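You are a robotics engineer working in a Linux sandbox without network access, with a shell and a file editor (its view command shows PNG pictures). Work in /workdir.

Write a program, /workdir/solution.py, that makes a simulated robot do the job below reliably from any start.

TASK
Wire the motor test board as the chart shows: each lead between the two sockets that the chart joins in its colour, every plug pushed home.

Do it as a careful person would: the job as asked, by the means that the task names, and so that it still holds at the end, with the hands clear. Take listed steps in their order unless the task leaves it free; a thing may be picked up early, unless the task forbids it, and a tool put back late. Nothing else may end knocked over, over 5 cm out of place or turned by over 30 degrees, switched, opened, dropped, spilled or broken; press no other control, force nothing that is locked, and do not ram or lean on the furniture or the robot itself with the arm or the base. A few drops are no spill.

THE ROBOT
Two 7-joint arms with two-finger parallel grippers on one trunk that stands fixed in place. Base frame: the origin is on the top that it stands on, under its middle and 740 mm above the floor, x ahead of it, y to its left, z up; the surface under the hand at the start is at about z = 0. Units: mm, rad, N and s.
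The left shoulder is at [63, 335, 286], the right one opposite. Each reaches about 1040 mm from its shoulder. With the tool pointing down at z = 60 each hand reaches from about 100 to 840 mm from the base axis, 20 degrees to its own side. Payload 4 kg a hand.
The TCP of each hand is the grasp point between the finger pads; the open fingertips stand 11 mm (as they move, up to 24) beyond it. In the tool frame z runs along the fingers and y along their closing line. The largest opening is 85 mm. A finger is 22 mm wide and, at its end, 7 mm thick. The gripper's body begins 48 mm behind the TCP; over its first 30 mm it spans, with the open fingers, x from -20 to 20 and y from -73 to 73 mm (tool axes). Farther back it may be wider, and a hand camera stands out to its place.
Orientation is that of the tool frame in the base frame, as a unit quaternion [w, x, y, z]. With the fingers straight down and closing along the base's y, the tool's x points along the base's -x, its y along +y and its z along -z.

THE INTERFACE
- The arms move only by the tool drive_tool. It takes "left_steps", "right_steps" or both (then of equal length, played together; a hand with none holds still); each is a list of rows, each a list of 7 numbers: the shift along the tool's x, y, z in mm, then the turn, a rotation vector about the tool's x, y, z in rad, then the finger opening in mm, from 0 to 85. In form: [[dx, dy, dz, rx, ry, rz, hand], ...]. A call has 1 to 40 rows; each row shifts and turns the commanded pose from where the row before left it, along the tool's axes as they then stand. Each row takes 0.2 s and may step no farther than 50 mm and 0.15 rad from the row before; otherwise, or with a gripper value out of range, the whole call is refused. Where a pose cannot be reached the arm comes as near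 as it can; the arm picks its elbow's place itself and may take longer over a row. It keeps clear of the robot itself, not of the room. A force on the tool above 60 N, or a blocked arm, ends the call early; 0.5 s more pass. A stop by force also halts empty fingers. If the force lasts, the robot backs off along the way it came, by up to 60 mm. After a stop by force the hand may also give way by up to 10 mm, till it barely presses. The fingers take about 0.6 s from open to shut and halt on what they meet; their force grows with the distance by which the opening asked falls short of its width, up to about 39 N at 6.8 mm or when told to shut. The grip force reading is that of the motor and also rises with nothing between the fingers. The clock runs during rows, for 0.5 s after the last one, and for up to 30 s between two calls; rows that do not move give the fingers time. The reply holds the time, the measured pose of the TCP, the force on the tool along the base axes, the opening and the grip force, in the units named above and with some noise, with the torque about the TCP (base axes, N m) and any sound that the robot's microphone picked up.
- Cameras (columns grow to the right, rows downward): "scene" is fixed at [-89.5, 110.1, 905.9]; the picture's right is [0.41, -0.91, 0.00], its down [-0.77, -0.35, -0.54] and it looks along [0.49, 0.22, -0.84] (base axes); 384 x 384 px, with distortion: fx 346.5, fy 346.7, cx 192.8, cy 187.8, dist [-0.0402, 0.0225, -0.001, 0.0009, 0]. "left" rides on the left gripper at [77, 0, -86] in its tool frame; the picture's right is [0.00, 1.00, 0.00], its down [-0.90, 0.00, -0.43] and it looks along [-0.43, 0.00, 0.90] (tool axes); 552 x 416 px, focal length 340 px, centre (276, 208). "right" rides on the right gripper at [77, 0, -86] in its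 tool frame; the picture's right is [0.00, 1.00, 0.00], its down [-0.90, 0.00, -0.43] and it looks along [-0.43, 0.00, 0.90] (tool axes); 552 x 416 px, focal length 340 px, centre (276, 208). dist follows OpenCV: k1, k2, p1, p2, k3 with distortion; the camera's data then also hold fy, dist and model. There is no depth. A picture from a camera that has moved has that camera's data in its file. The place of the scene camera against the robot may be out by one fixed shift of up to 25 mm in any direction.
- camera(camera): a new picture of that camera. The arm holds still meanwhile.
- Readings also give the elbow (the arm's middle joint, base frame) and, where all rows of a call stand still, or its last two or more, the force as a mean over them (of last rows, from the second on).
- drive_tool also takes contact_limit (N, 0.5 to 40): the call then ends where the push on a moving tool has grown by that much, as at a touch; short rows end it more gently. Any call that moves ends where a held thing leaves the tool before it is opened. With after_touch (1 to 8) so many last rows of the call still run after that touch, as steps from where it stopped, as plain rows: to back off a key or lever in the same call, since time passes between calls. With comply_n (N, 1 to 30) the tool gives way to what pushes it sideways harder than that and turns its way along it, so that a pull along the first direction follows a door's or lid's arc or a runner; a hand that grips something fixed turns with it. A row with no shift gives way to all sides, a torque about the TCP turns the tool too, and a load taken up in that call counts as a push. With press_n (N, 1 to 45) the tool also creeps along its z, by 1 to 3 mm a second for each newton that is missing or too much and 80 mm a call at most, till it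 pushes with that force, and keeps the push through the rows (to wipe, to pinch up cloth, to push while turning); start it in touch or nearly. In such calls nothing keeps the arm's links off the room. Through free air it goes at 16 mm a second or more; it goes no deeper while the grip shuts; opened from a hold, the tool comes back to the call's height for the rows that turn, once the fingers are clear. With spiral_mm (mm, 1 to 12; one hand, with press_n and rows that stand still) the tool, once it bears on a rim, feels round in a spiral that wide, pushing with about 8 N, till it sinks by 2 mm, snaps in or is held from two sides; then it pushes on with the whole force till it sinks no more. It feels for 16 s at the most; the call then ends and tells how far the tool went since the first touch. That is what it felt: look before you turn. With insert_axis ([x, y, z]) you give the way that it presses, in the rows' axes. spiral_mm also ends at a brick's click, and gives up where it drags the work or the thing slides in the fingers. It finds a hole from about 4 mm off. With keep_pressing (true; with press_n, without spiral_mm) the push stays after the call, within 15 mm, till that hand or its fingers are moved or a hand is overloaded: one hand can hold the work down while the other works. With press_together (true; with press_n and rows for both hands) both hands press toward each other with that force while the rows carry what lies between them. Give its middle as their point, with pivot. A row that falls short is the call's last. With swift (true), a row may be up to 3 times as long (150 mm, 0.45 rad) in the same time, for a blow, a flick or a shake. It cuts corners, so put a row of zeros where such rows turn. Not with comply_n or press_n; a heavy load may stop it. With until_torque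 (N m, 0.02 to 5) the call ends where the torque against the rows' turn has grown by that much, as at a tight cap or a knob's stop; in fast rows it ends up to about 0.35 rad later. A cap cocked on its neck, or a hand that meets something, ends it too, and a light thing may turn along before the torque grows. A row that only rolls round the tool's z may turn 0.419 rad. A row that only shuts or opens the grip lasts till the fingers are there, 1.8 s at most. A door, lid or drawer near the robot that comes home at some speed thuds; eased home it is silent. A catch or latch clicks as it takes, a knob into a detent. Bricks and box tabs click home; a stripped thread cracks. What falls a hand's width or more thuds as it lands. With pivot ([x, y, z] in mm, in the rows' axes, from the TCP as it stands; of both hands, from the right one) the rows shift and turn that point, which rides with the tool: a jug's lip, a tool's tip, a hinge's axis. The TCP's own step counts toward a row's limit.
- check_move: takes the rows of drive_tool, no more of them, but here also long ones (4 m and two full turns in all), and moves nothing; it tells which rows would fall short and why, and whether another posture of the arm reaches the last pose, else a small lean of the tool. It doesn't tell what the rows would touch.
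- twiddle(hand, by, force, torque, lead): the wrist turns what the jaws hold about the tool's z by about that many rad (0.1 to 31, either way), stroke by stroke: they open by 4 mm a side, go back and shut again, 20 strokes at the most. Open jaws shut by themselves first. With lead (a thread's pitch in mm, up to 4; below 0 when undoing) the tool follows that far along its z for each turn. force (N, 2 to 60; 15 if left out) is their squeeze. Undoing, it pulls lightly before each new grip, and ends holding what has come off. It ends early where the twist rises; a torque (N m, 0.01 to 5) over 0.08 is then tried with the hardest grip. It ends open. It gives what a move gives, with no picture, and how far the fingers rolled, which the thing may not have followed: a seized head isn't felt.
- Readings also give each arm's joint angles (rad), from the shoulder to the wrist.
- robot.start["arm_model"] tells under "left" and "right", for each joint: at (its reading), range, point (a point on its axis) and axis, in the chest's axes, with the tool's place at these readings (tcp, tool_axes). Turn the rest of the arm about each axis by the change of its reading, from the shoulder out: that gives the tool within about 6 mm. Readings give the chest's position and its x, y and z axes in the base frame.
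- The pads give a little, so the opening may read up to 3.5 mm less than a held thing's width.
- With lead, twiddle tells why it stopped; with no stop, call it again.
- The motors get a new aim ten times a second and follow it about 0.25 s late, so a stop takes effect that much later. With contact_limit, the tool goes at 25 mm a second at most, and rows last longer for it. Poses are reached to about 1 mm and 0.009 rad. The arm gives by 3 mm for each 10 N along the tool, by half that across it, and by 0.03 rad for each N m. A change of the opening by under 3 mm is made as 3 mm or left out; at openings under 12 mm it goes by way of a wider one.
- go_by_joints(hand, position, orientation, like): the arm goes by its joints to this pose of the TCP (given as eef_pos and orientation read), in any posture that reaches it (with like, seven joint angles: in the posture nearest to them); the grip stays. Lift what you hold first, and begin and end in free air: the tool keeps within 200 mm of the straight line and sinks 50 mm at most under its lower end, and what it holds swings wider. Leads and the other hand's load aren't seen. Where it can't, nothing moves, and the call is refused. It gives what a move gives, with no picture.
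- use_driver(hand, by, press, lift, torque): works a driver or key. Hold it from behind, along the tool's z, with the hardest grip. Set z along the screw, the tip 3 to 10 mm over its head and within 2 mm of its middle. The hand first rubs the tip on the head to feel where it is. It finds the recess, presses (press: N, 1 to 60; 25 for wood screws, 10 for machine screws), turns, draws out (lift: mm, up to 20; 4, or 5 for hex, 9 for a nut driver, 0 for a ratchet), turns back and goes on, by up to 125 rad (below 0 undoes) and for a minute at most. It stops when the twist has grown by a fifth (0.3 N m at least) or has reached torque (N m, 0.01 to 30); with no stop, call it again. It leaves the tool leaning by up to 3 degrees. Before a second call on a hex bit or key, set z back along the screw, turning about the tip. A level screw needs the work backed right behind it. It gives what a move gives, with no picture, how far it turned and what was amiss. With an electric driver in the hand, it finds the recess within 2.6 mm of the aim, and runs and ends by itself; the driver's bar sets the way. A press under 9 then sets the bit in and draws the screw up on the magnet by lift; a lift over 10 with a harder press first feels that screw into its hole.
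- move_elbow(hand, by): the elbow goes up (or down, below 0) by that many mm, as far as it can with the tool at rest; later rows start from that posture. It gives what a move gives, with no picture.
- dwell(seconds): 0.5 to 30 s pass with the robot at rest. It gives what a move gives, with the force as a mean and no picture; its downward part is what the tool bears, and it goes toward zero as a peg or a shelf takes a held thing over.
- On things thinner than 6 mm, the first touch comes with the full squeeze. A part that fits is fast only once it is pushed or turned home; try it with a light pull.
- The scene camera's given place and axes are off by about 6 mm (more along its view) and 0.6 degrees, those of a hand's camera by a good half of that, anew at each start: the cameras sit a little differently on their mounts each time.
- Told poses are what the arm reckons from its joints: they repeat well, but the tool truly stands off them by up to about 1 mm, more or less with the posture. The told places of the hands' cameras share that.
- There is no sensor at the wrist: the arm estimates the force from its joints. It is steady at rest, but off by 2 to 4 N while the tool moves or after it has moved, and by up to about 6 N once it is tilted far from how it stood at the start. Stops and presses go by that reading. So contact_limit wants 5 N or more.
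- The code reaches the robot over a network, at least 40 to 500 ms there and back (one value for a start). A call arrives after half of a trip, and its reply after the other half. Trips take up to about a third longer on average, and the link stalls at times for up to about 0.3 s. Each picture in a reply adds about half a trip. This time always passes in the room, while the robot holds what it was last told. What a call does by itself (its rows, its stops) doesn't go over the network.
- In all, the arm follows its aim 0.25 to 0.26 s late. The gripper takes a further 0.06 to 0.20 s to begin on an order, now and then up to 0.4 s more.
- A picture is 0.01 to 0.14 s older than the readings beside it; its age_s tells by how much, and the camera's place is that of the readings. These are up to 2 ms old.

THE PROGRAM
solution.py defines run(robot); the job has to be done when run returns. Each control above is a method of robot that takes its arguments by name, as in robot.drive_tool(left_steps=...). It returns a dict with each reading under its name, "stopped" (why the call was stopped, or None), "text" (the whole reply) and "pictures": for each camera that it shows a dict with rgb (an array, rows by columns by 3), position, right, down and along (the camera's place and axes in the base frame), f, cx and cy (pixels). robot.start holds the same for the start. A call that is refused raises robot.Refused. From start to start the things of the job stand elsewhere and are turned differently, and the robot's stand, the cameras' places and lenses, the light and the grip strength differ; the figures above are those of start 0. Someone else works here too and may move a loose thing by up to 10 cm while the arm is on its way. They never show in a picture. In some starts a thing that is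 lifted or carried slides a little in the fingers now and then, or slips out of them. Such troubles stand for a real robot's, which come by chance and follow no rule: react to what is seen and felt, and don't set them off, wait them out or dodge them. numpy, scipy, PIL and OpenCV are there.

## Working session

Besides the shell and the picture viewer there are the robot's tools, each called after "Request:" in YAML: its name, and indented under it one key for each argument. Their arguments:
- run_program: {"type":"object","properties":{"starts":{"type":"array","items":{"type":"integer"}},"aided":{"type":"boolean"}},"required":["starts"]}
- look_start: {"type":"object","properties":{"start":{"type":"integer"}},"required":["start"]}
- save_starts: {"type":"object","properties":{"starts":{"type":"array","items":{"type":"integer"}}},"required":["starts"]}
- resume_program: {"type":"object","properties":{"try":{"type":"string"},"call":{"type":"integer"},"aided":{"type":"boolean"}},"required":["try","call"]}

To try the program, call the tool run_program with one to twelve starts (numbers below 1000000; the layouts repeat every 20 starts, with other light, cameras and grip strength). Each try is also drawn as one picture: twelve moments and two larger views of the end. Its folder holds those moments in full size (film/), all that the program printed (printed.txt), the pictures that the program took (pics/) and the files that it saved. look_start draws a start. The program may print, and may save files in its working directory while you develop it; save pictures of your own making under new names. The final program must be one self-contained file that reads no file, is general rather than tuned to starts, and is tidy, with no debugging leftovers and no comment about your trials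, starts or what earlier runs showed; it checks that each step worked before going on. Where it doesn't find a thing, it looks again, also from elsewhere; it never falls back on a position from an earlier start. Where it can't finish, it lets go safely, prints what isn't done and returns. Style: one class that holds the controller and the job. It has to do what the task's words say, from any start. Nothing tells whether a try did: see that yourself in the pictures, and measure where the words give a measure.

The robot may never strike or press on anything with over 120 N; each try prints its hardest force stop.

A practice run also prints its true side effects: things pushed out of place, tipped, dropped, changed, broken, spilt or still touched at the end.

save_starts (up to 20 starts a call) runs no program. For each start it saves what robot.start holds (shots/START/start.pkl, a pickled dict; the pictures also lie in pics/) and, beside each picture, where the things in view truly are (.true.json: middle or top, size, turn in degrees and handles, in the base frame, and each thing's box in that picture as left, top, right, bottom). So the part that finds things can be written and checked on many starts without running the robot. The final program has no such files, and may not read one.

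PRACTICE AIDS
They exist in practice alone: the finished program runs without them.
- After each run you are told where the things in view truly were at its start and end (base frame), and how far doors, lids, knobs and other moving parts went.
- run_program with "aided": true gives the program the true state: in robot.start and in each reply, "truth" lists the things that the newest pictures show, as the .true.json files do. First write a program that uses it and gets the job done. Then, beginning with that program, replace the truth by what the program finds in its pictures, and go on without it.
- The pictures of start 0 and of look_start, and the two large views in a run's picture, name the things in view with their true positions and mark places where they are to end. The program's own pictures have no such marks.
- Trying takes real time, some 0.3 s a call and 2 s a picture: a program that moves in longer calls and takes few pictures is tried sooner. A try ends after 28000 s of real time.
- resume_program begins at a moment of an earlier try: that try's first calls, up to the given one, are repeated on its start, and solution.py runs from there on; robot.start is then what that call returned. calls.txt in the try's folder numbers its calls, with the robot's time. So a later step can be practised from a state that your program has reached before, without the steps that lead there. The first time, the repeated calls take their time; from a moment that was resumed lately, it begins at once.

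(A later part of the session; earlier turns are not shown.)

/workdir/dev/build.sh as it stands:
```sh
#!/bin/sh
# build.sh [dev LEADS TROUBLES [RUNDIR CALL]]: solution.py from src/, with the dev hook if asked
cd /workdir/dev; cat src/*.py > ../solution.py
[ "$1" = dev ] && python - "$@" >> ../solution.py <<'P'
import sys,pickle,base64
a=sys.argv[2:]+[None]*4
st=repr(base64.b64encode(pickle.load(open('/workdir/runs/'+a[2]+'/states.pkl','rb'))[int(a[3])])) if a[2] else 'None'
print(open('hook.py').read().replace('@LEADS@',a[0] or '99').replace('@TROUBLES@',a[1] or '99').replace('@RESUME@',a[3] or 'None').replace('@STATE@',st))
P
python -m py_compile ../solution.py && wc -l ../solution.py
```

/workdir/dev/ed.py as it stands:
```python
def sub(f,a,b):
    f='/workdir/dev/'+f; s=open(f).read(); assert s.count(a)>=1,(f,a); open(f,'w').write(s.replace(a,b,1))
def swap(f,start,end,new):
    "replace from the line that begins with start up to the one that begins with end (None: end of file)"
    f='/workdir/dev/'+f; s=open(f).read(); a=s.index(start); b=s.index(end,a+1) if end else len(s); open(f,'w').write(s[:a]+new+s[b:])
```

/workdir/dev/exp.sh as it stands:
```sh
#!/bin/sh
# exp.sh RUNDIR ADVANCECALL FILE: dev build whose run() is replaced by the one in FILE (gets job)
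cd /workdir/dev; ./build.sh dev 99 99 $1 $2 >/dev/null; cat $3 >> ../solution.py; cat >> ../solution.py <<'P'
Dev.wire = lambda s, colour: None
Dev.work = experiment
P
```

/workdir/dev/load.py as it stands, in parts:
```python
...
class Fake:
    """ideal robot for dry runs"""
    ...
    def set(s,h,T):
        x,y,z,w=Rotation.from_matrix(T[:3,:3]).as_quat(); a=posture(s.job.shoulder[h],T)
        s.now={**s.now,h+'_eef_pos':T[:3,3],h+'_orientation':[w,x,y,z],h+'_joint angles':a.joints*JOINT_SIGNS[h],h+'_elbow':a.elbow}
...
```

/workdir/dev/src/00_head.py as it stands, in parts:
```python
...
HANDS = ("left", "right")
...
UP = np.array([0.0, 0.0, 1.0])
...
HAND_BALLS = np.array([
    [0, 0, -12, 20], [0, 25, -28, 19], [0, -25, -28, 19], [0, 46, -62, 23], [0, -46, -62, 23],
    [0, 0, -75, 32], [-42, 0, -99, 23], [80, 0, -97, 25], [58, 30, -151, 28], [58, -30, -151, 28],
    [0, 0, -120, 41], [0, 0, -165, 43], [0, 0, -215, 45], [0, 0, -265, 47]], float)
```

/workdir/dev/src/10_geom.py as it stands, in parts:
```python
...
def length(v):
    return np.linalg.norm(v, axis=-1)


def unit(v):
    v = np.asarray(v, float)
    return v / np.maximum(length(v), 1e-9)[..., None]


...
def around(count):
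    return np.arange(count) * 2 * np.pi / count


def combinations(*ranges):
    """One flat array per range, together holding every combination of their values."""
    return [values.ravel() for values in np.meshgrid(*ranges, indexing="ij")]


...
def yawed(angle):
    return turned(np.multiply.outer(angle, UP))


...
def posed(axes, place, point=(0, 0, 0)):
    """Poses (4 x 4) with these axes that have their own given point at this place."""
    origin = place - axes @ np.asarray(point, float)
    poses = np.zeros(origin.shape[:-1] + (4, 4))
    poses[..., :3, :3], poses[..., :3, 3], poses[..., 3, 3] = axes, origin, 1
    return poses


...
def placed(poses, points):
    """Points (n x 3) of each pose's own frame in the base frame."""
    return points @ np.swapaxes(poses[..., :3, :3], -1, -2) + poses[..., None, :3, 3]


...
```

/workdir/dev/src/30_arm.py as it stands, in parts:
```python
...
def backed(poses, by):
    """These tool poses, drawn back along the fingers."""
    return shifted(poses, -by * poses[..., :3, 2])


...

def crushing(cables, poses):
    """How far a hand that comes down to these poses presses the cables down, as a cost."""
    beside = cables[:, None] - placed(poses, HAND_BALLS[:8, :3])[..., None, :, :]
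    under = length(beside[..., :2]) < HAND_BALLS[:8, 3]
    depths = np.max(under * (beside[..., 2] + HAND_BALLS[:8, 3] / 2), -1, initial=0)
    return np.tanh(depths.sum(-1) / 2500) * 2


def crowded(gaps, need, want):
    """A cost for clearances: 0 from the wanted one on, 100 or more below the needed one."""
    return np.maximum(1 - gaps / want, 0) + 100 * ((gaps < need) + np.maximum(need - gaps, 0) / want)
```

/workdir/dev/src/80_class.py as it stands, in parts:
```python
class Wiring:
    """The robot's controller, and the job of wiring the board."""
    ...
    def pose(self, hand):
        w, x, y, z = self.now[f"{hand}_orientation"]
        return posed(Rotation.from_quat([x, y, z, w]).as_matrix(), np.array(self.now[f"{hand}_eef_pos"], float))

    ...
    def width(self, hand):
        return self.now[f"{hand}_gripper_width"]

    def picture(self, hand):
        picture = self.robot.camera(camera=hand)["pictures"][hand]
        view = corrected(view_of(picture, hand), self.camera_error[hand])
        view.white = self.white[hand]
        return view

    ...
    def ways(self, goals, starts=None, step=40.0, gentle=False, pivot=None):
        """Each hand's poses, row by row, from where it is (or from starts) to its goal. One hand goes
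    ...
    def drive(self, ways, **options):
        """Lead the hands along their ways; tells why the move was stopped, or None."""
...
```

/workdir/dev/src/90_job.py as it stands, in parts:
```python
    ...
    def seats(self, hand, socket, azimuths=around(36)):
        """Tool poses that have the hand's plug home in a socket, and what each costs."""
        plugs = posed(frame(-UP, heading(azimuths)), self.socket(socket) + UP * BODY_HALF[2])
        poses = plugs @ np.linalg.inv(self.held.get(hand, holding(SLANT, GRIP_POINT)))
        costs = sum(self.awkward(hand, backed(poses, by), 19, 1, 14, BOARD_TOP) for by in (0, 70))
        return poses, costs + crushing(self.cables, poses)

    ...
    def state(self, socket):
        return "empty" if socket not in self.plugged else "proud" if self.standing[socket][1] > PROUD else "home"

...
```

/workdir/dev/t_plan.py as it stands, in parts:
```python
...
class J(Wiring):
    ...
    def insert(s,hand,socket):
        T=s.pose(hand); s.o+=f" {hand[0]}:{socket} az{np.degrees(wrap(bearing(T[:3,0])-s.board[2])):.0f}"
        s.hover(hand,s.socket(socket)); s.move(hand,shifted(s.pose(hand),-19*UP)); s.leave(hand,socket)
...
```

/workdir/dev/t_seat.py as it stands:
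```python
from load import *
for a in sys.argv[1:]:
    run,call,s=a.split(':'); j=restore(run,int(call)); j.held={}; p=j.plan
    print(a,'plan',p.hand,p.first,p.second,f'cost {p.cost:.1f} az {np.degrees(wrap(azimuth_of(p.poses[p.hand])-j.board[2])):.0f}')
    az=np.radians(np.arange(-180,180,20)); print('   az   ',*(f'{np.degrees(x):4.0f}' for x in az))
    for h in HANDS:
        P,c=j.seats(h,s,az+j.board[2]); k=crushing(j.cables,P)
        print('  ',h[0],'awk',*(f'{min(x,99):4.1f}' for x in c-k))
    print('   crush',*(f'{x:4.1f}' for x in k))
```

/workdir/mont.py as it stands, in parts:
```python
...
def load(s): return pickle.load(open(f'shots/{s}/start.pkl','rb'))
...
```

View /workdir/view/a.png

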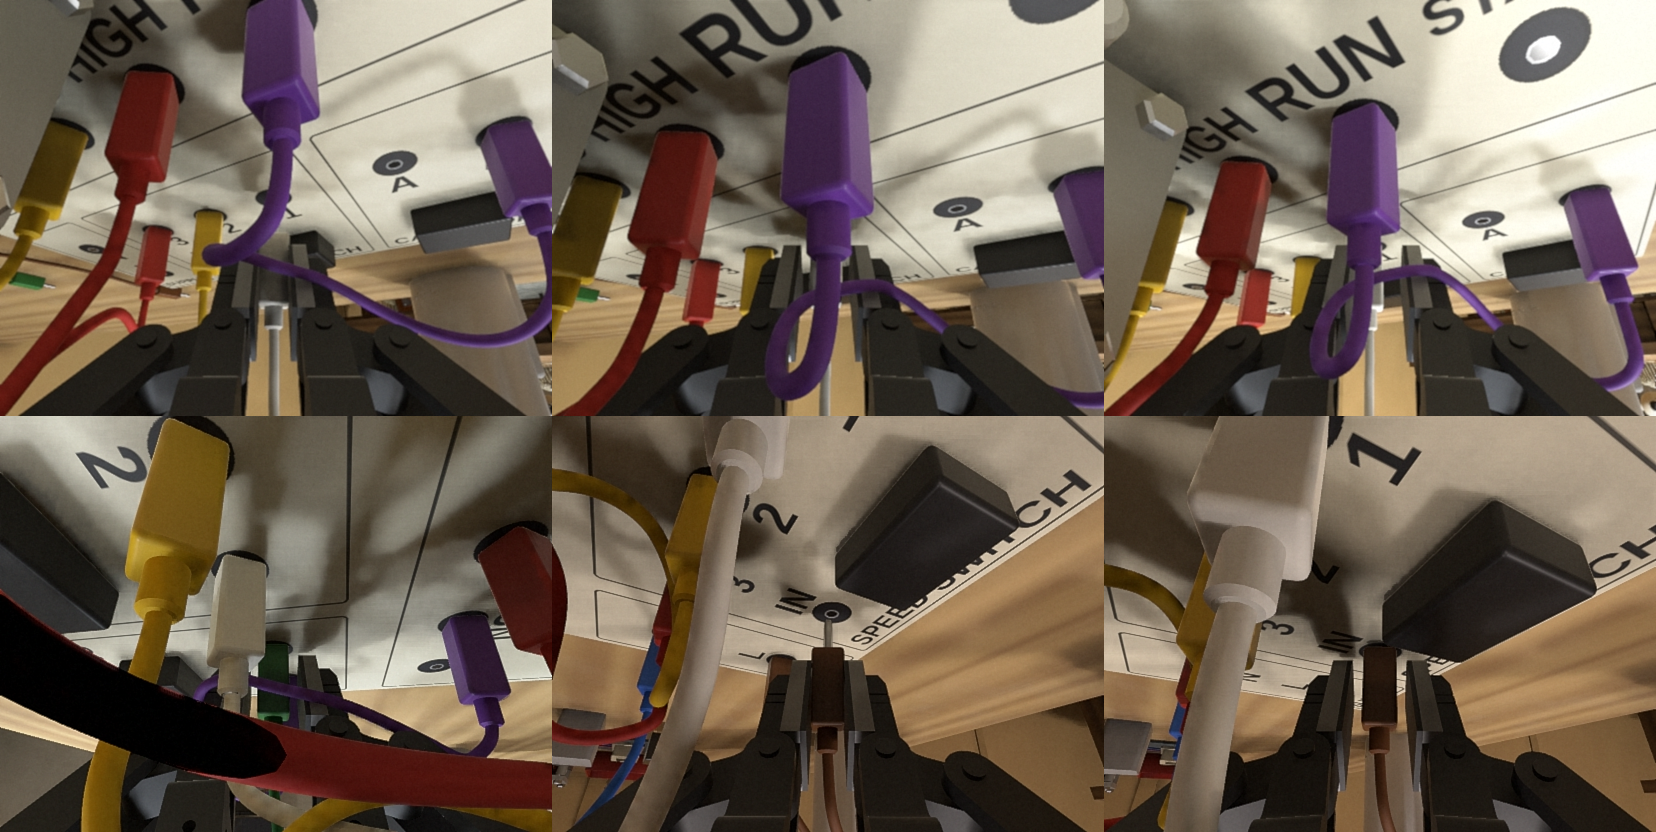

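```bash
cd /workdir/dev; export OMP_NUM_THREADS=1; grep -h "^== " ../runs/016_start27/log.txt | sed -n '38,46p' | cut -c1-50;  python t_seat.py 016_start22:321:1 016_start22:321:LOW 016_start22:416:A 016_start22:416:START 016_start27:646:IN 016_start27:646:L
```

```text
== 467 advance green held=['right', 'left'] plugge
== 482 advance green held=['right'] plugged=['1', 
== 496 advance green held=[] plugged=['1', '2', '3
== 504 advance blue held=[] plugged=['1', '2', '3'
== 514 advance blue held=['right'] plugged=['1', '
== 530 advance blue held=['right', 'left'] plugged
== 534 advance blue held=['left'] plugged=['1', '2
== 549 advance blue held=['left', 'right'] plugged
== 564 advance blue held=['left'] plugged=['1', '2
016_start22:321:1 plan right 1 LOW cost 4.5 az -25
   az    -180 -160 -140 -120 -100  -80  -60  -40  -20    0   20   40   60   80  100  120  140  160
   l awk 99.0 99.0 99.0 99.0  1.2  0.0  0.5  0.3  0.8 99.0 99.0 99.0 99.0 99.0 99.0 99.0 99.0 99.0
   r awk  1.7 99.0 99.0 99.0  1.4 99.0 99.0  1.5  0.8 99.0 99.0 99.0 99.0 99.0 99.0 99.0 99.0  2.2
   crush  0.0  0.0  0.4  0.5  0.4  0.5  0.8  1.3  1.2  1.1  1.1  1.1  1.2  0.9  0.4  0.3  0.1  0.0
016_start22:321:LOW plan right 1 LOW cost 4.5 az -25
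   az    -180 -160 -140 -120 -100  -80  -60  -40  -20    0   20   40   60   80  100  120  140  160
   l awk 99.0 99.0 99.0 99.0 99.0 99.0 99.0 99.0 99.0 99.0 99.0  0.8  0.0  0.0  0.0  0.1  0.5  2.2
   r awk  1.1  0.9 99.0 99.0 99.0 99.0 99.0 99.0 99.0 99.0 99.0 99.0 99.0 99.0 99.0 99.0 99.0 99.0
   crush  0.0  0.6  0.6  0.8  0.3  0.6  0.6  0.3  0.0  0.0  0.0  0.0  0.0  0.0  0.0  0.0  0.0  0.0
016_start22:416:A plan left A START cost 3.4 az 85
   az    -180 -160 -140 -120 -100  -80  -60  -40  -20    0   20   40   60   80  100  120  140  160
   l awk 99.0 99.0 99.0 99.0 99.0 99.0 99.0 99.0  0.9  0.7 99.0 99.0  0.9  0.3  0.8 99.0 99.0 99.0
   r awk 99.0 99.0 99.0 99.0 99.0 99.0 99.0 99.0  0.9  0.7 99.0 99.0  1.2  1.4 99.0 99.0 99.0  1.1
   crush  0.6  0.7  0.8  0.8  0.8  0.6  0.3  0.1  0.0  0.0  0.1  0.2  0.1  0.1  0.1  0.1  0.1  0.4
016_start22:416:START plan left A START cost 3.4 az 85
   az    -180 -160 -140 -120 -100  -80  -60  -40  -20    0   20   40   60   80  100  120  140  160
   l awk 99.0 99.0 99.0 99.0  0.9  0.0  0.0  0.0  0.8  1.6  0.9 99.0 99.0 99.0 99.0 99.0 99.0 99.0
   r awk  0.9 99.0 99.0 99.0  1.5 99.0 99.0  0.7  0.8  1.6  0.9 99.0 99.0 99.0 99.0 99.0 99.0  0.9
   crush  0.0  0.0  0.0  0.0  0.0  0.0  0.0  0.0  0.0  0.0  0.0  0.0  0.0  0.0  0.0  0.1  0.0  0.0
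016_start27:646:IN plan left L IN cost 4.1 az 10
   az    -180 -160 -140 -120 -100  -80  -60  -40  -20    0   20   40   60   80  100  120  140  160
   l awk 99.0 99.0 99.0  1.1  0.5  0.5  0.7  0.9  0.9  0.6  0.8 99.0  1.8 99.0 99.0 99.0 99.0 99.0
   r awk 99.0 99.0 99.0 99.0 99.0  1.7  0.7  0.9  0.9  0.6  0.8 99.0  1.0  0.4  0.4 99.0 99.0 99.0
   crush  0.0  0.0  0.0  0.0  0.0  0.0  0.4  0.3  0.2  0.1  0.3  0.1  0.3  0.1  0.0  0.0  0.0  0.0
016_start27:646:L plan left L IN cost 4.1 az 10
   az    -180 -160 -140 -120 -100  -80  -60  -40  -20    0   20   40   60   80  100  120  140  160
   l awk 99.0 99.0 99.0 99.0 99.0 99.0 99.0 99.0 99.0 99.0 99.0 99.0 99.0 99.0 99.0 99.0 99.0 99.0
   r awk 99.0 99.0 99.0 99.0 99.0 99.0 99.0 99.0 99.0 99.0 99.0 99.0 99.0 99.0 99.0 99.0 99.0 99.0
   crush  0.0  0.0  0.0  0.0  0.0  0.1  0.2  0.1  0.2  0.1  0.2  0.1  0.0  0.0  0.0  0.0  0.0  0.0
```

```bash
cd /workdir/dev; cat > x_ret.py <<'E'

def experiment(s):
    hand = min(HANDS, key=lambda h: s.pose(h)[2, 3]); s.opening = {h: 0.0 if s.width(h) < 14 else 19.0 for h in HANDS}; s.held = {}
    seat = s.pose(hand)
    def go(name, goal, limit):
        r = s.drive(s.ways({hand: goal}, step=5), contact_limit=limit); P = s.pose(hand); A = P[:3, :3]
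        print(name, r and r[11:18], (P[:3, 3] - seat[:3, 3]) @ seat[:3, :3], f'z{P[2,3]:.0f} F', np.array(s.now[hand + '_force']) @ A, 'T', 10 * np.array(s.now[hand + '_ft_torque']) @ A); s.picture(hand)
        return r
    r = go('back', backed(seat, 150), 15)
    for side, limit in ((-1, 15), (1, 15), (-1, 25), (1, 25)):
        if not r: break
        go(f'side{side}', backed(seat, 40) @ posed(yawed(0.4 * side), np.array([0, 45.0 * side, 0])), limit)
        r = go('up', backed(s.pose(hand), 100), limit)
E
./exp.sh 016_start22 321 x_ret.py
```

```text
(no output)
```

Request:
resume_program:
  try: "016_start22"
  call: 336

```text
start 22: the program ran to its end; ended at 689 s after 6 calls; force stops 0; side effects: white lead a is still touched; picture: runs/018_start22/film.png
truly, at the start (base frame, mm): blue lead middle [450.0, 289.0, 3.0]; blue plug middle [363.0, 371.0, 6.0], turned 47.0 degrees; blue plug middle [537.0, 209.0, 6.0], turned 47.0 degrees; brown lead middle [455.0, 382.0, 3.0]; brown plug middle [351.0, 440.0, 6.0], turned 61.0 degrees; brown plug middle [559.0, 325.0, 6.0], turned 61.0 degrees; white lead middle [175.0, 99.0, 3.0]; white plug middle [129.0, 208.0, 6.0], turned 18.0 degrees; white plug middle [235.0, -3.0, 6.0], turned 32.0 degrees; yellow lead middle [557.0, 240.0, 3.0]; yellow plug middle [464.0, 314.0, 6.0], turned 52.0 degrees; yellow plug middle [651.0, 168.0, 6.0], turned 52.0 degrees; red lead middle [159.0, 38.0, 3.0]; red plug middle [78.0, 125.0, 6.0], turned 41.0 degrees; red plug middle [244.0, -46.0, 6.0], turned 46.0 degrees; green lead middle [577.0, 352.0, 3.0]
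truly, at the end (base frame, mm): blue lead middle [450.0, 289.0, 3.0]; blue plug middle [363.0, 371.0, 6.0], turned 47.0 degrees; blue plug middle [537.0, 209.0, 6.0], turned 47.0 degrees; brown lead middle [455.0, 382.0, 3.0]; brown plug middle [351.0, 440.0, 6.0], turned 61.0 degrees; brown plug middle [559.0, 325.0, 6.0], turned 61.0 degrees; white lead middle [307.0, 194.0, 143.0]; white plug middle [320.0, 250.0, 142.0], turned -40.0 degrees; white plug middle [307.0, 163.0, 41.0], turned 14.0 degrees; yellow lead middle [356.0, 154.0, 94.0]; yellow plug middle [384.0, 140.0, 41.0], turned -20.0 degrees; yellow plug middle [332.0, 187.0, 41.0], turned 9.0 degrees; red lead middle [367.0, 145.0, 91.0]; red plug middle [355.0, 111.0, 41.0], turned 101.0 degrees; red plug middle [357.0, 212.0, 41.0], turned 162.0 degrees; green lead middle [577.0, 352.0, 3.0]
back row 9 ( [ 12.2   5.2 -11.1] z62 F [-3.3  1.3  3.9] T [-1.3  1.3 -1. ]
side-1 None [  0.1 -46.1 -41.7] z93 F [-2.5  0.7 -0.3] T [0.7 1.6 1.1]
up None [  -0.1  -44.5 -142.9] z173 F [ 0.2 -1.   1.5] T [-1.2 -1.1  1. ]
end t 688.0 wall 31 calls 327 plugged 6
```

```bash
cd /workdir/dev; sed -i 's/((-1, 15), (1, 15), (-1, 25), (1, 25))/((1, 15), (-1, 15), (1, 25), (-1, 25))/' x_ret.py; ./exp.sh 016_start22 321 x_ret.py
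```

```text
(no output)
```

Request:
resume_program:
  try: "016_start22"
  call: 336

```text
start 22: the program ran to its end; ended at 689 s after 6 calls; force stops 0; side effects: white lead a is still touched; picture: runs/019_start22/film.png
truly, at the start (base frame, mm): blue lead middle [450.0, 289.0, 3.0]; blue plug middle [363.0, 371.0, 6.0], turned 47.0 degrees; blue plug middle [537.0, 209.0, 6.0], turned 47.0 degrees; brown lead middle [455.0, 382.0, 3.0]; brown plug middle [351.0, 440.0, 6.0], turned 61.0 degrees; brown plug middle [559.0, 325.0, 6.0], turned 61.0 degrees; white lead middle [175.0, 99.0, 3.0]; white plug middle [129.0, 208.0, 6.0], turned 18.0 degrees; white plug middle [235.0, -3.0, 6.0], turned 32.0 degrees; yellow lead middle [557.0, 240.0, 3.0]; yellow plug middle [464.0, 314.0, 6.0], turned 52.0 degrees; yellow plug middle [651.0, 168.0, 6.0], turned 52.0 degrees; red lead middle [159.0, 38.0, 3.0]; red plug middle [78.0, 125.0, 6.0], turned 41.0 degrees; red plug middle [244.0, -46.0, 6.0], turned 46.0 degrees; green lead middle [577.0, 352.0, 3.0]
truly, at the end (base frame, mm): blue lead middle [450.0, 289.0, 3.0]; blue plug middle [363.0, 371.0, 6.0], turned 47.0 degrees; blue plug middle [537.0, 209.0, 6.0], turned 47.0 degrees; brown lead middle [455.0, 382.0, 3.0]; brown plug middle [351.0, 440.0, 6.0], turned 61.0 degrees; brown plug middle [559.0, 325.0, 6.0], turned 61.0 degrees; white lead middle [306.0, 194.0, 143.0]; white plug middle [320.0, 250.0, 142.0], turned -40.0 degrees; white plug middle [307.0, 163.0, 41.0], turned 14.0 degrees; yellow lead middle [351.0, 152.0, 91.0]; yellow plug middle [383.0, 140.0, 41.0], turned -20.0 degrees; yellow plug middle [332.0, 187.0, 41.0], turned 9.0 degrees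; red lead middle [367.0, 144.0, 90.0]; red plug middle [355.0, 111.0, 41.0], turned 101.0 degrees; red plug middle [356.0, 212.0, 41.0], turned 163.0 degrees; green lead middle [577.0, 352.0, 3.0]
back row 9 ( [ 11.8   5.2 -11.2] z62 F [-3.   1.4  4.1] T [-1.3  1.1 -1. ]
side1 None [  0.4  43.9 -41.1] z93 F [-1.9 -0.2 -0.6] T [-0.3 -0.   0.7]
up None [  -0.6   45.4 -141.9] z173 F [-1.2  0.2  0.5] T [-0.2  0.8  1. ]
end t 688.0 wall 30 calls 327 plugged 6
```

Request:
resume_program:
  try: "016_start22"
  call: 428

```text
start 22: the program ran to its end; ended at 865 s after 6 calls; force stops 1, the hardest at 69 N; side effects: green lead b is still touched; picture: runs/020_start22/film.png
truly, at the start (base frame, mm): blue lead middle [450.0, 289.0, 3.0]; blue plug middle [363.0, 371.0, 6.0], turned 47.0 degrees; blue plug middle [537.0, 209.0, 6.0], turned 47.0 degrees; brown lead middle [455.0, 382.0, 3.0]; brown plug middle [351.0, 440.0, 6.0], turned 61.0 degrees; brown plug middle [559.0, 325.0, 6.0], turned 61.0 degrees; white lead middle [175.0, 99.0, 3.0]; white plug middle [129.0, 208.0, 6.0], turned 18.0 degrees; white plug middle [235.0, -3.0, 6.0], turned 32.0 degrees; yellow lead middle [557.0, 240.0, 3.0]; yellow plug middle [464.0, 314.0, 6.0], turned 52.0 degrees; yellow plug middle [651.0, 168.0, 6.0], turned 52.0 degrees; red lead middle [159.0, 38.0, 3.0]; red plug middle [78.0, 125.0, 6.0], turned 41.0 degrees; red plug middle [244.0, -46.0, 6.0], turned 46.0 degrees; green lead middle [577.0, 352.0, 3.0]
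truly, at the end (base frame, mm): blue lead middle [450.0, 289.0, 3.0]; blue plug middle [363.0, 371.0, 6.0], turned 47.0 degrees; blue plug middle [537.0, 209.0, 6.0], turned 47.0 degrees; brown lead middle [455.0, 382.0, 3.0]; brown plug middle [351.0, 440.0, 6.0], turned 61.0 degrees; brown plug middle [559.0, 325.0, 6.0], turned 61.0 degrees; white lead middle [361.0, 149.0, 99.0]; white plug middle [412.0, 168.0, 41.0], turned -41.0 degrees; white plug middle [307.0, 163.0, 41.0], turned 14.0 degrees; yellow lead middle [350.0, 152.0, 91.0]; yellow plug middle [384.0, 140.0, 41.0], turned -20.0 degrees; yellow plug middle [332.0, 187.0, 41.0], turned 9.0 degrees; red lead middle [366.0, 144.0, 91.0]; red plug middle [355.0, 111.0, 41.0], turned 101.0 degrees; red plug middle [357.0, 212.0, 41.0], turned 162.0 degrees; green lead middle [240.0, 90.0, 148.0]
back row 19  [ -0.6   0.6 -65.7] z129 F [-0.4  3.1  3.5] T [-1.1 -3.7 -0.3]
side1 None [  0.9  44.2 -42.8] z109 F [ 3.6 -2.3  0.9] T [-2.8 -7.3 -0.5]
up None [   0.2   44.6 -143.3] z192 F [ 2.6 -1.7  1.1] T [-1.9 -4.4  0.5]
end t 864.3 wall 35 calls 327 plugged 6
```

Request:
resume_program:
  try: "016_start27"
  call: 658

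```text
start 27: the program ran to its end; ended at 1376 s after 10 calls; force stops 0; side effects: none; picture: runs/021_start27/film.png
truly, at the start (base frame, mm): blue lead middle [241.0, 151.0, 3.0]; blue plug middle [126.0, 122.0, 6.0], turned 106.0 degrees; blue plug middle [358.0, 174.0, 6.0], turned 100.0 degrees; brown lead middle [451.0, 239.0, 3.0]; brown plug middle [333.0, 254.0, 6.0], turned 83.0 degrees; brown plug middle [569.0, 224.0, 6.0], turned 83.0 degrees; white lead middle [458.0, -171.0, 3.0]; white plug middle [344.0, -138.0, 6.0], turned 82.0 degrees; white plug middle [569.0, -212.0, 6.0], turned 73.0 degrees; yellow lead middle [300.0, 243.0, 3.0]; yellow plug middle [182.0, 263.0, 6.0], turned 81.0 degrees; yellow plug middle [418.0, 226.0, 6.0], turned 81.0 degrees; red lead middle [427.0, -163.0, 5.0]; red plug middle [321.0, -216.0, 6.0], turned 116.0 degrees; red plug middle [533.0, -109.0, 6.0], turned 116.0 degrees; green lead middle [439.0, 321.0, 3.0]
truly, at the end (base frame, mm): blue lead middle [336.0, 88.0, 104.0]; blue plug middle [372.0, 100.0, 41.0], turned -48.0 degrees; blue plug middle [302.0, 105.0, 41.0], turned 15.0 degrees; brown lead middle [225.0, 86.0, 100.0]; brown plug middle [247.0, 105.0, 41.0], turned -81.0 degrees; brown plug middle [247.0, 52.0, 41.0], turned 29.0 degrees; white lead middle [335.0, 20.0, 105.0]; white plug middle [302.0, -18.0, 41.0], turned -163.0 degrees; white plug middle [372.0, 60.0, 41.0], turned 168.0 degrees; yellow lead middle [331.0, 15.0, 71.0]; yellow plug middle [372.0, 20.0, 42.0], turned 90.0 degrees; yellow plug middle [302.0, 17.0, 41.0], turned -71.0 degrees; red lead middle [338.0, 20.0, 78.0]; red plug middle [372.0, -20.0, 41.0], turned 151.0 degrees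; red plug middle [302.0, 53.0, 41.0], turned 9.0 degrees; green lead middle [325.0, -97.0, 105.0]
back row 12  [  6.    1.  -35.9] z87 F [ 2.1 -3.7  3.4] T [-8.7 -1.5  0.6]
side1 row 7 ( [  3.1  16.  -37.5] z90 F [-0.8 -5.5  1.5] T [-6.9 -1.8 -2.8]
up row 6 ( [  2.2  13.5 -55.1] z105 F [ 1.6 -6.2  1.9] T [-7.7 -4.7 -3.3]
side-1 None [  0.5 -42.8 -40.8] z94 F [-0.3  2.3 -1.4] T [-2.2 -1.8 -0.2]
up None [  -1.4  -44.1 -141.4] z178 F [ 1.3 -2.  -0.5] T [-3.8 -2.8  0.5]
end t 1375.9 wall 44 calls 331 plugged 6
```

```bash
cd /workdir/dev; export OMP_NUM_THREADS=1
cat > /tmp/e.py <<'E'
import sys; sys.path.insert(0,'/workdir/dev')
from ed import *
swap('src/30_arm.py','def crushing','def crowded','''def crushing(cables, poses):
    """How far the parts of a hand that comes down to these poses press the cables down, as a cost.
    The fingers count double, as cables catch in their links."""
    beside = cables[:, None] - placed(poses, HAND_BALLS[:8, :3])[..., None, :, :]
    under = length(beside[..., :2]) < HAND_BALLS[:8, 3]
    return np.max(under * (beside[..., 2] + HAND_BALLS[:8, 3] / 2), -2, initial=0) @ [2, 2, 2, 2, 2, 1, 1, 1] / 80


def arch(one, other):
    """Points where the cable between two sockets may be expected: upright, or flopped to either side."""
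    along, flop = combinations(np.linspace(0, np.pi, 25), [-0.5, 0, 0.5])
    up = np.outer(np.cos(flop), UP) + np.outer(np.sin(flop), np.cross(UP, unit(other - one)))
    return one + 36 * UP + np.outer(np.sin(along / 2) ** 2, other - one) + 70 * np.sin(along)[:, None] * up


''')
E
python /tmp/e.py; cat t_plan.py; cat > t_order.py <<'E'
from load import *
CH=dict(blue=['COM','N'],white=['LOW','1'],yellow=['MED','2'],red=['HIGH','3'],purple=['RUN','B'],green=['START','A'],brown=['L','IN'])
def job(n):
    r=Fake(n); j=Wiring(r); r.job=j; j.chart=CH
    for f in sorted(glob.glob('/workdir/runs/01[3-6]_start*/state.pkl')):
        if int(f.split('start')[1].split('/')[0])%20==n:
            b=pickle.load(open(f,'rb'))['board']
            if b is not None: j.board=b; return j
def cost(j,c,S):
    j.plugged={s for k in S for s in CH[k]}; j.cables=np.concatenate([np.zeros((0,3))]+[arch(*map(j.socket,CH[k])) for k in S])
    m=np.array([[j.seats(h,s,around(24))[1].min() for s in CH[c]] for h in HANDS])
    return min(m[0,0]+m[1,1],m[0,1]+m[1,0])
if __name__=='__main__':
  for n in map(int,sys.argv[1:]):
    j=job(n)
    if not j: continue
    C={}
    for k in range(7):
        for S in itertools.combinations(CH,k):
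            for c in set(CH)-set(S): C[c,frozenset(S)]=cost(j,c,S)
    pickle.dump(C,open(f'/tmp/order{n}.pkl','wb'))
    per=lambda o:[C[c,frozenset(o[:i])] for i,c in enumerate(o)]
    best=min(itertools.permutations(CH),key=lambda o:sum(per(o)))
    print(n,j.board*[1,1,57.3])
    for o in (best,'red yellow purple white green blue brown'.split(),'yellow red white purple green blue brown'.split()):
        print('  ',f'{sum(per(o)):.1f}',' '.join(f'{c}:{x:.1f}' for c,x in zip(o,per(o))))
E
(time python t_order.py 2 7 9 > /tmp/o1.txt) 2>&1 | grep real & python t_order.py 0 5 6 > /tmp/o2.txt; wait; cat /tmp/o1.txt /tmp/o2.txt
```

```text
from load import *
CH=dict(blue=['COM','N'],white=['LOW','1'],yellow=['MED','2'],red=['HIGH','3'],purple=['RUN','B'],green=['START','A'],brown=['L','IN'])
class F2(Fake):
    def move_elbow(s,**k): return s.now
    def go_by_joints(s,hand,position,orientation,like):
        s.job.o+=' JOINTS'; w,x,y,z=orientation; s.set(hand,posed(Rotation.from_quat([x,y,z,w]).as_matrix(),np.array(position))); return s.now
rng=np.random.default_rng(0)
class J(Wiring):
    def width(s,h): return 12
    def picture(s,h): s.o+=f" {h[0]}{np.degrees(np.arccos(-(s.pose(h)[:3,:3]@CAMERA_AXES@unit([0,-.15,1]))[2])):.0f}"
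    def insert(s,hand,socket):
        T=s.pose(hand); s.o+=f" {hand[0]}:{socket} az{np.degrees(wrap(bearing(T[:3,0])-s.board[2])):.0f}"
        s.hover(hand,s.socket(socket)); s.move(hand,shifted(s.pose(hand),-19*UP)); s.leave(hand,socket)
    def check_hold(s,*a): pass
    def route(s,stops,leg,others=None):
        t=time.time(); n=[0]
        def l(i,j): n[0]+=1; return leg(i,j)
        r=super().route(stops,l,others); s.rt+=time.time()-t
        if r is None:
            s.o+=f' NONE{n[0]}'
            if os.environ.get('WHY'):
                print('stops',len(next(iter(stops.values()))),'hind',s.hindrance(chosen(stops,[0,1])),'legs',n[0])
                for h in stops:
                    P=stops[h][:2]; a=posture(s.shoulder[h],P); print('  ',h,P[:,:3,3].ravel(),'az',np.degrees(azimuth_of(P)),'roll',a.roll,'ease',a.ease,'room',s.room(h,P,s.opening[h]))
        return r
    def pick(s):
        while True:
            p=on_board(s.board,[rng.uniform(-200,250),rng.choice([-1,1])*rng.uniform(140,330),6]); pin=heading(s.board[2]+rng.choice([0,np.pi])+rng.uniform(-.6,.6))
            hand=HANDS[rng.integers(2)]; hold=holding(np.pi/2,np.array([0,0,23.])); pose=posed(frame(pin,UP),p)@np.linalg.inv(hold)
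            if s.awkward(hand,pose,22,1,20,0)+s.awkward(hand,shifted(pose,150*UP),85)+s.awkward(hand,shifted(pose,260*UP),85)+s.resting_pose(OTHER[hand],*above(pose))[0]<100: break
        s.rest(OTHER[hand],*above(pose)); s.opening[hand]=85.; s.travel(hand,shifted(pose,150*UP)); s.travel(hand,shifted(pose,45*UP)); s.robot.set(hand,pose); s.now=s.robot.now; s.opening[hand]=0; s.held[hand]=hold
        s.lift(hand,pose@hold)
    def take(s,hand):
        holder=OTHER[hand]; s.opening[hand]=85.; s.travel(holder,s.stand(holder,HOLD_FLAT if slant_of(s.held[holder])>1 else HOLD_UPRIGHT,hand))
        for w in WATCH: s.travel(hand,s.stand(hand,w,hand))
        s.move(hand,s.reach_for(hand,posed(frame(-UP,heading(s.plan.hang[hand][1])),s.plan.hang[hand][0]),10)); s.opening[hand]=0; s.held[hand]=holding(SLANT,GRIP_POINT)
        s.follow(s.ways(s.stands(ABREAST,hand),step=25))
if __name__=='__main__':
  for n in map(int,sys.argv[1:]):
    r=F2(n); j=J(r); r.job=j; j.board=np.array(BOARDS[n],float)*[1,1,np.pi/180]; j.chart=CH
    t=time.time(); j.places={h:j.hanging_places(h) for h in HANDS}; print(f'{n}: {time.time()-t:.0f}s')
    for c in os.environ.get('O','red yellow purple white green blue brown').split()[:int(os.environ.get('N',7))]:
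        j.colour=c; j.o=c; j.held={}; j.rt=0; t=time.time(); r.rows=0; r.worst=9; r.gap=999
        try:
            j.standing={}
            while not j.plugged>=set(CH[c]): j.advance()
            for ahead, aside in ((0.1, 0.7), (0.75, 0), (0.1, -0.7)): j.look(on_board(j.board, [-5, 0, 50]), 280, yawed(j.board[2]) @ [ahead, aside, -1])
            a,b=(j.socket(x) for x in CH[c]); u=np.linspace(0,np.pi,40)[:,None]; j.cables=np.vstack([j.cables,(a+b)/2+(a-b)/2*np.cos(u)+UP*36+np.sin(u)*(UP*45+np.cross(UP,unit(a-b))*rng.uniform(-45,45))])
        except Trouble as e:
            import traceback; j.o+=' TROUBLE '+str(e)[:40]+' '+'<'.join(f.name for f in traceback.extract_tb(e.__traceback__)[:1:-1]); j.plugged|=set(CH[c])
            j.now=r.now=dict(r.start)
        print(f'  {j.o} c{j.plan.cost:.1f} rows{r.rows} ease{r.worst:.2f} {time.time()-t:.0f}s/{j.rt:.0f}',flush=True)
real	1m8.009s
2 [340.93 154.16 -45.07]
   6.8 yellow:0.1 red:2.4 purple:0.0 green:1.8 brown:0.0 white:1.7 blue:0.7
   13.2 red:0.0 yellow:8.1 purple:0.0 white:1.7 green:2.0 blue:0.7 brown:0.6
   7.5 yellow:0.1 red:2.4 white:1.7 purple:0.0 green:2.0 blue:0.7 brown:0.6
7 [332.11  -0.12  -0.21]
   5.0 yellow:0.1 red:2.2 white:0.2 purple:0.0 green:2.6 brown:0.0 blue:0.0
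   13.4 red:0.1 yellow:8.0 purple:0.0 white:2.4 green:2.6 blue:0.0 brown:0.3
   5.3 yellow:0.1 red:2.2 white:0.2 purple:0.0 green:2.6 blue:0.0 brown:0.3
9 [447.64 260.47 -45.02]
   8.7 yellow:0.3 red:2.2 white:0.2 blue:2.3 purple:0.0 green:3.3 brown:0.5
   16.4 red:0.5 yellow:8.0 purple:0.0 white:1.8 green:3.3 blue:2.3 brown:0.5
   8.7 yellow:0.3 red:2.2 white:0.2 purple:0.0 green:3.3 blue:2.3 brown:0.5
0 [446.6  259.96 -44.95]
   8.9 yellow:0.3 red:2.2 white:0.2 blue:2.3 purple:0.0 green:3.4 brown:0.5
   16.5 red:0.5 yellow:8.0 purple:0.0 white:1.8 green:3.4 blue:2.3 brown:0.5
   8.9 yellow:0.3 red:2.2 white:0.2 purple:0.0 green:3.4 blue:2.3 brown:0.5
5 [331.64   0.17  -0.13]
   4.9 yellow:0.1 white:0.0 red:2.2 purple:0.0 green:2.6 brown:0.0 blue:0.0
   13.5 red:0.1 yellow:8.0 purple:0.0 white:2.4 green:2.6 blue:0.0 brown:0.3
   5.4 yellow:0.1 red:2.2 white:0.2 purple:0.0 green:2.6 blue:0.0 brown:0.3
6 [281.6  -49.67   0.07]
   8.2 yellow:0.7 red:2.2 brown:0.0 white:0.0 blue:0.0 purple:0.1 green:5.2
   17.2 red:0.5 yellow:8.4 purple:0.1 white:2.4 green:5.2 blue:0.0 brown:0.5
   8.7 yellow:0.7 red:2.2 white:0.0 purple:0.1 green:5.2 blue:0.0 brown:0.5
```

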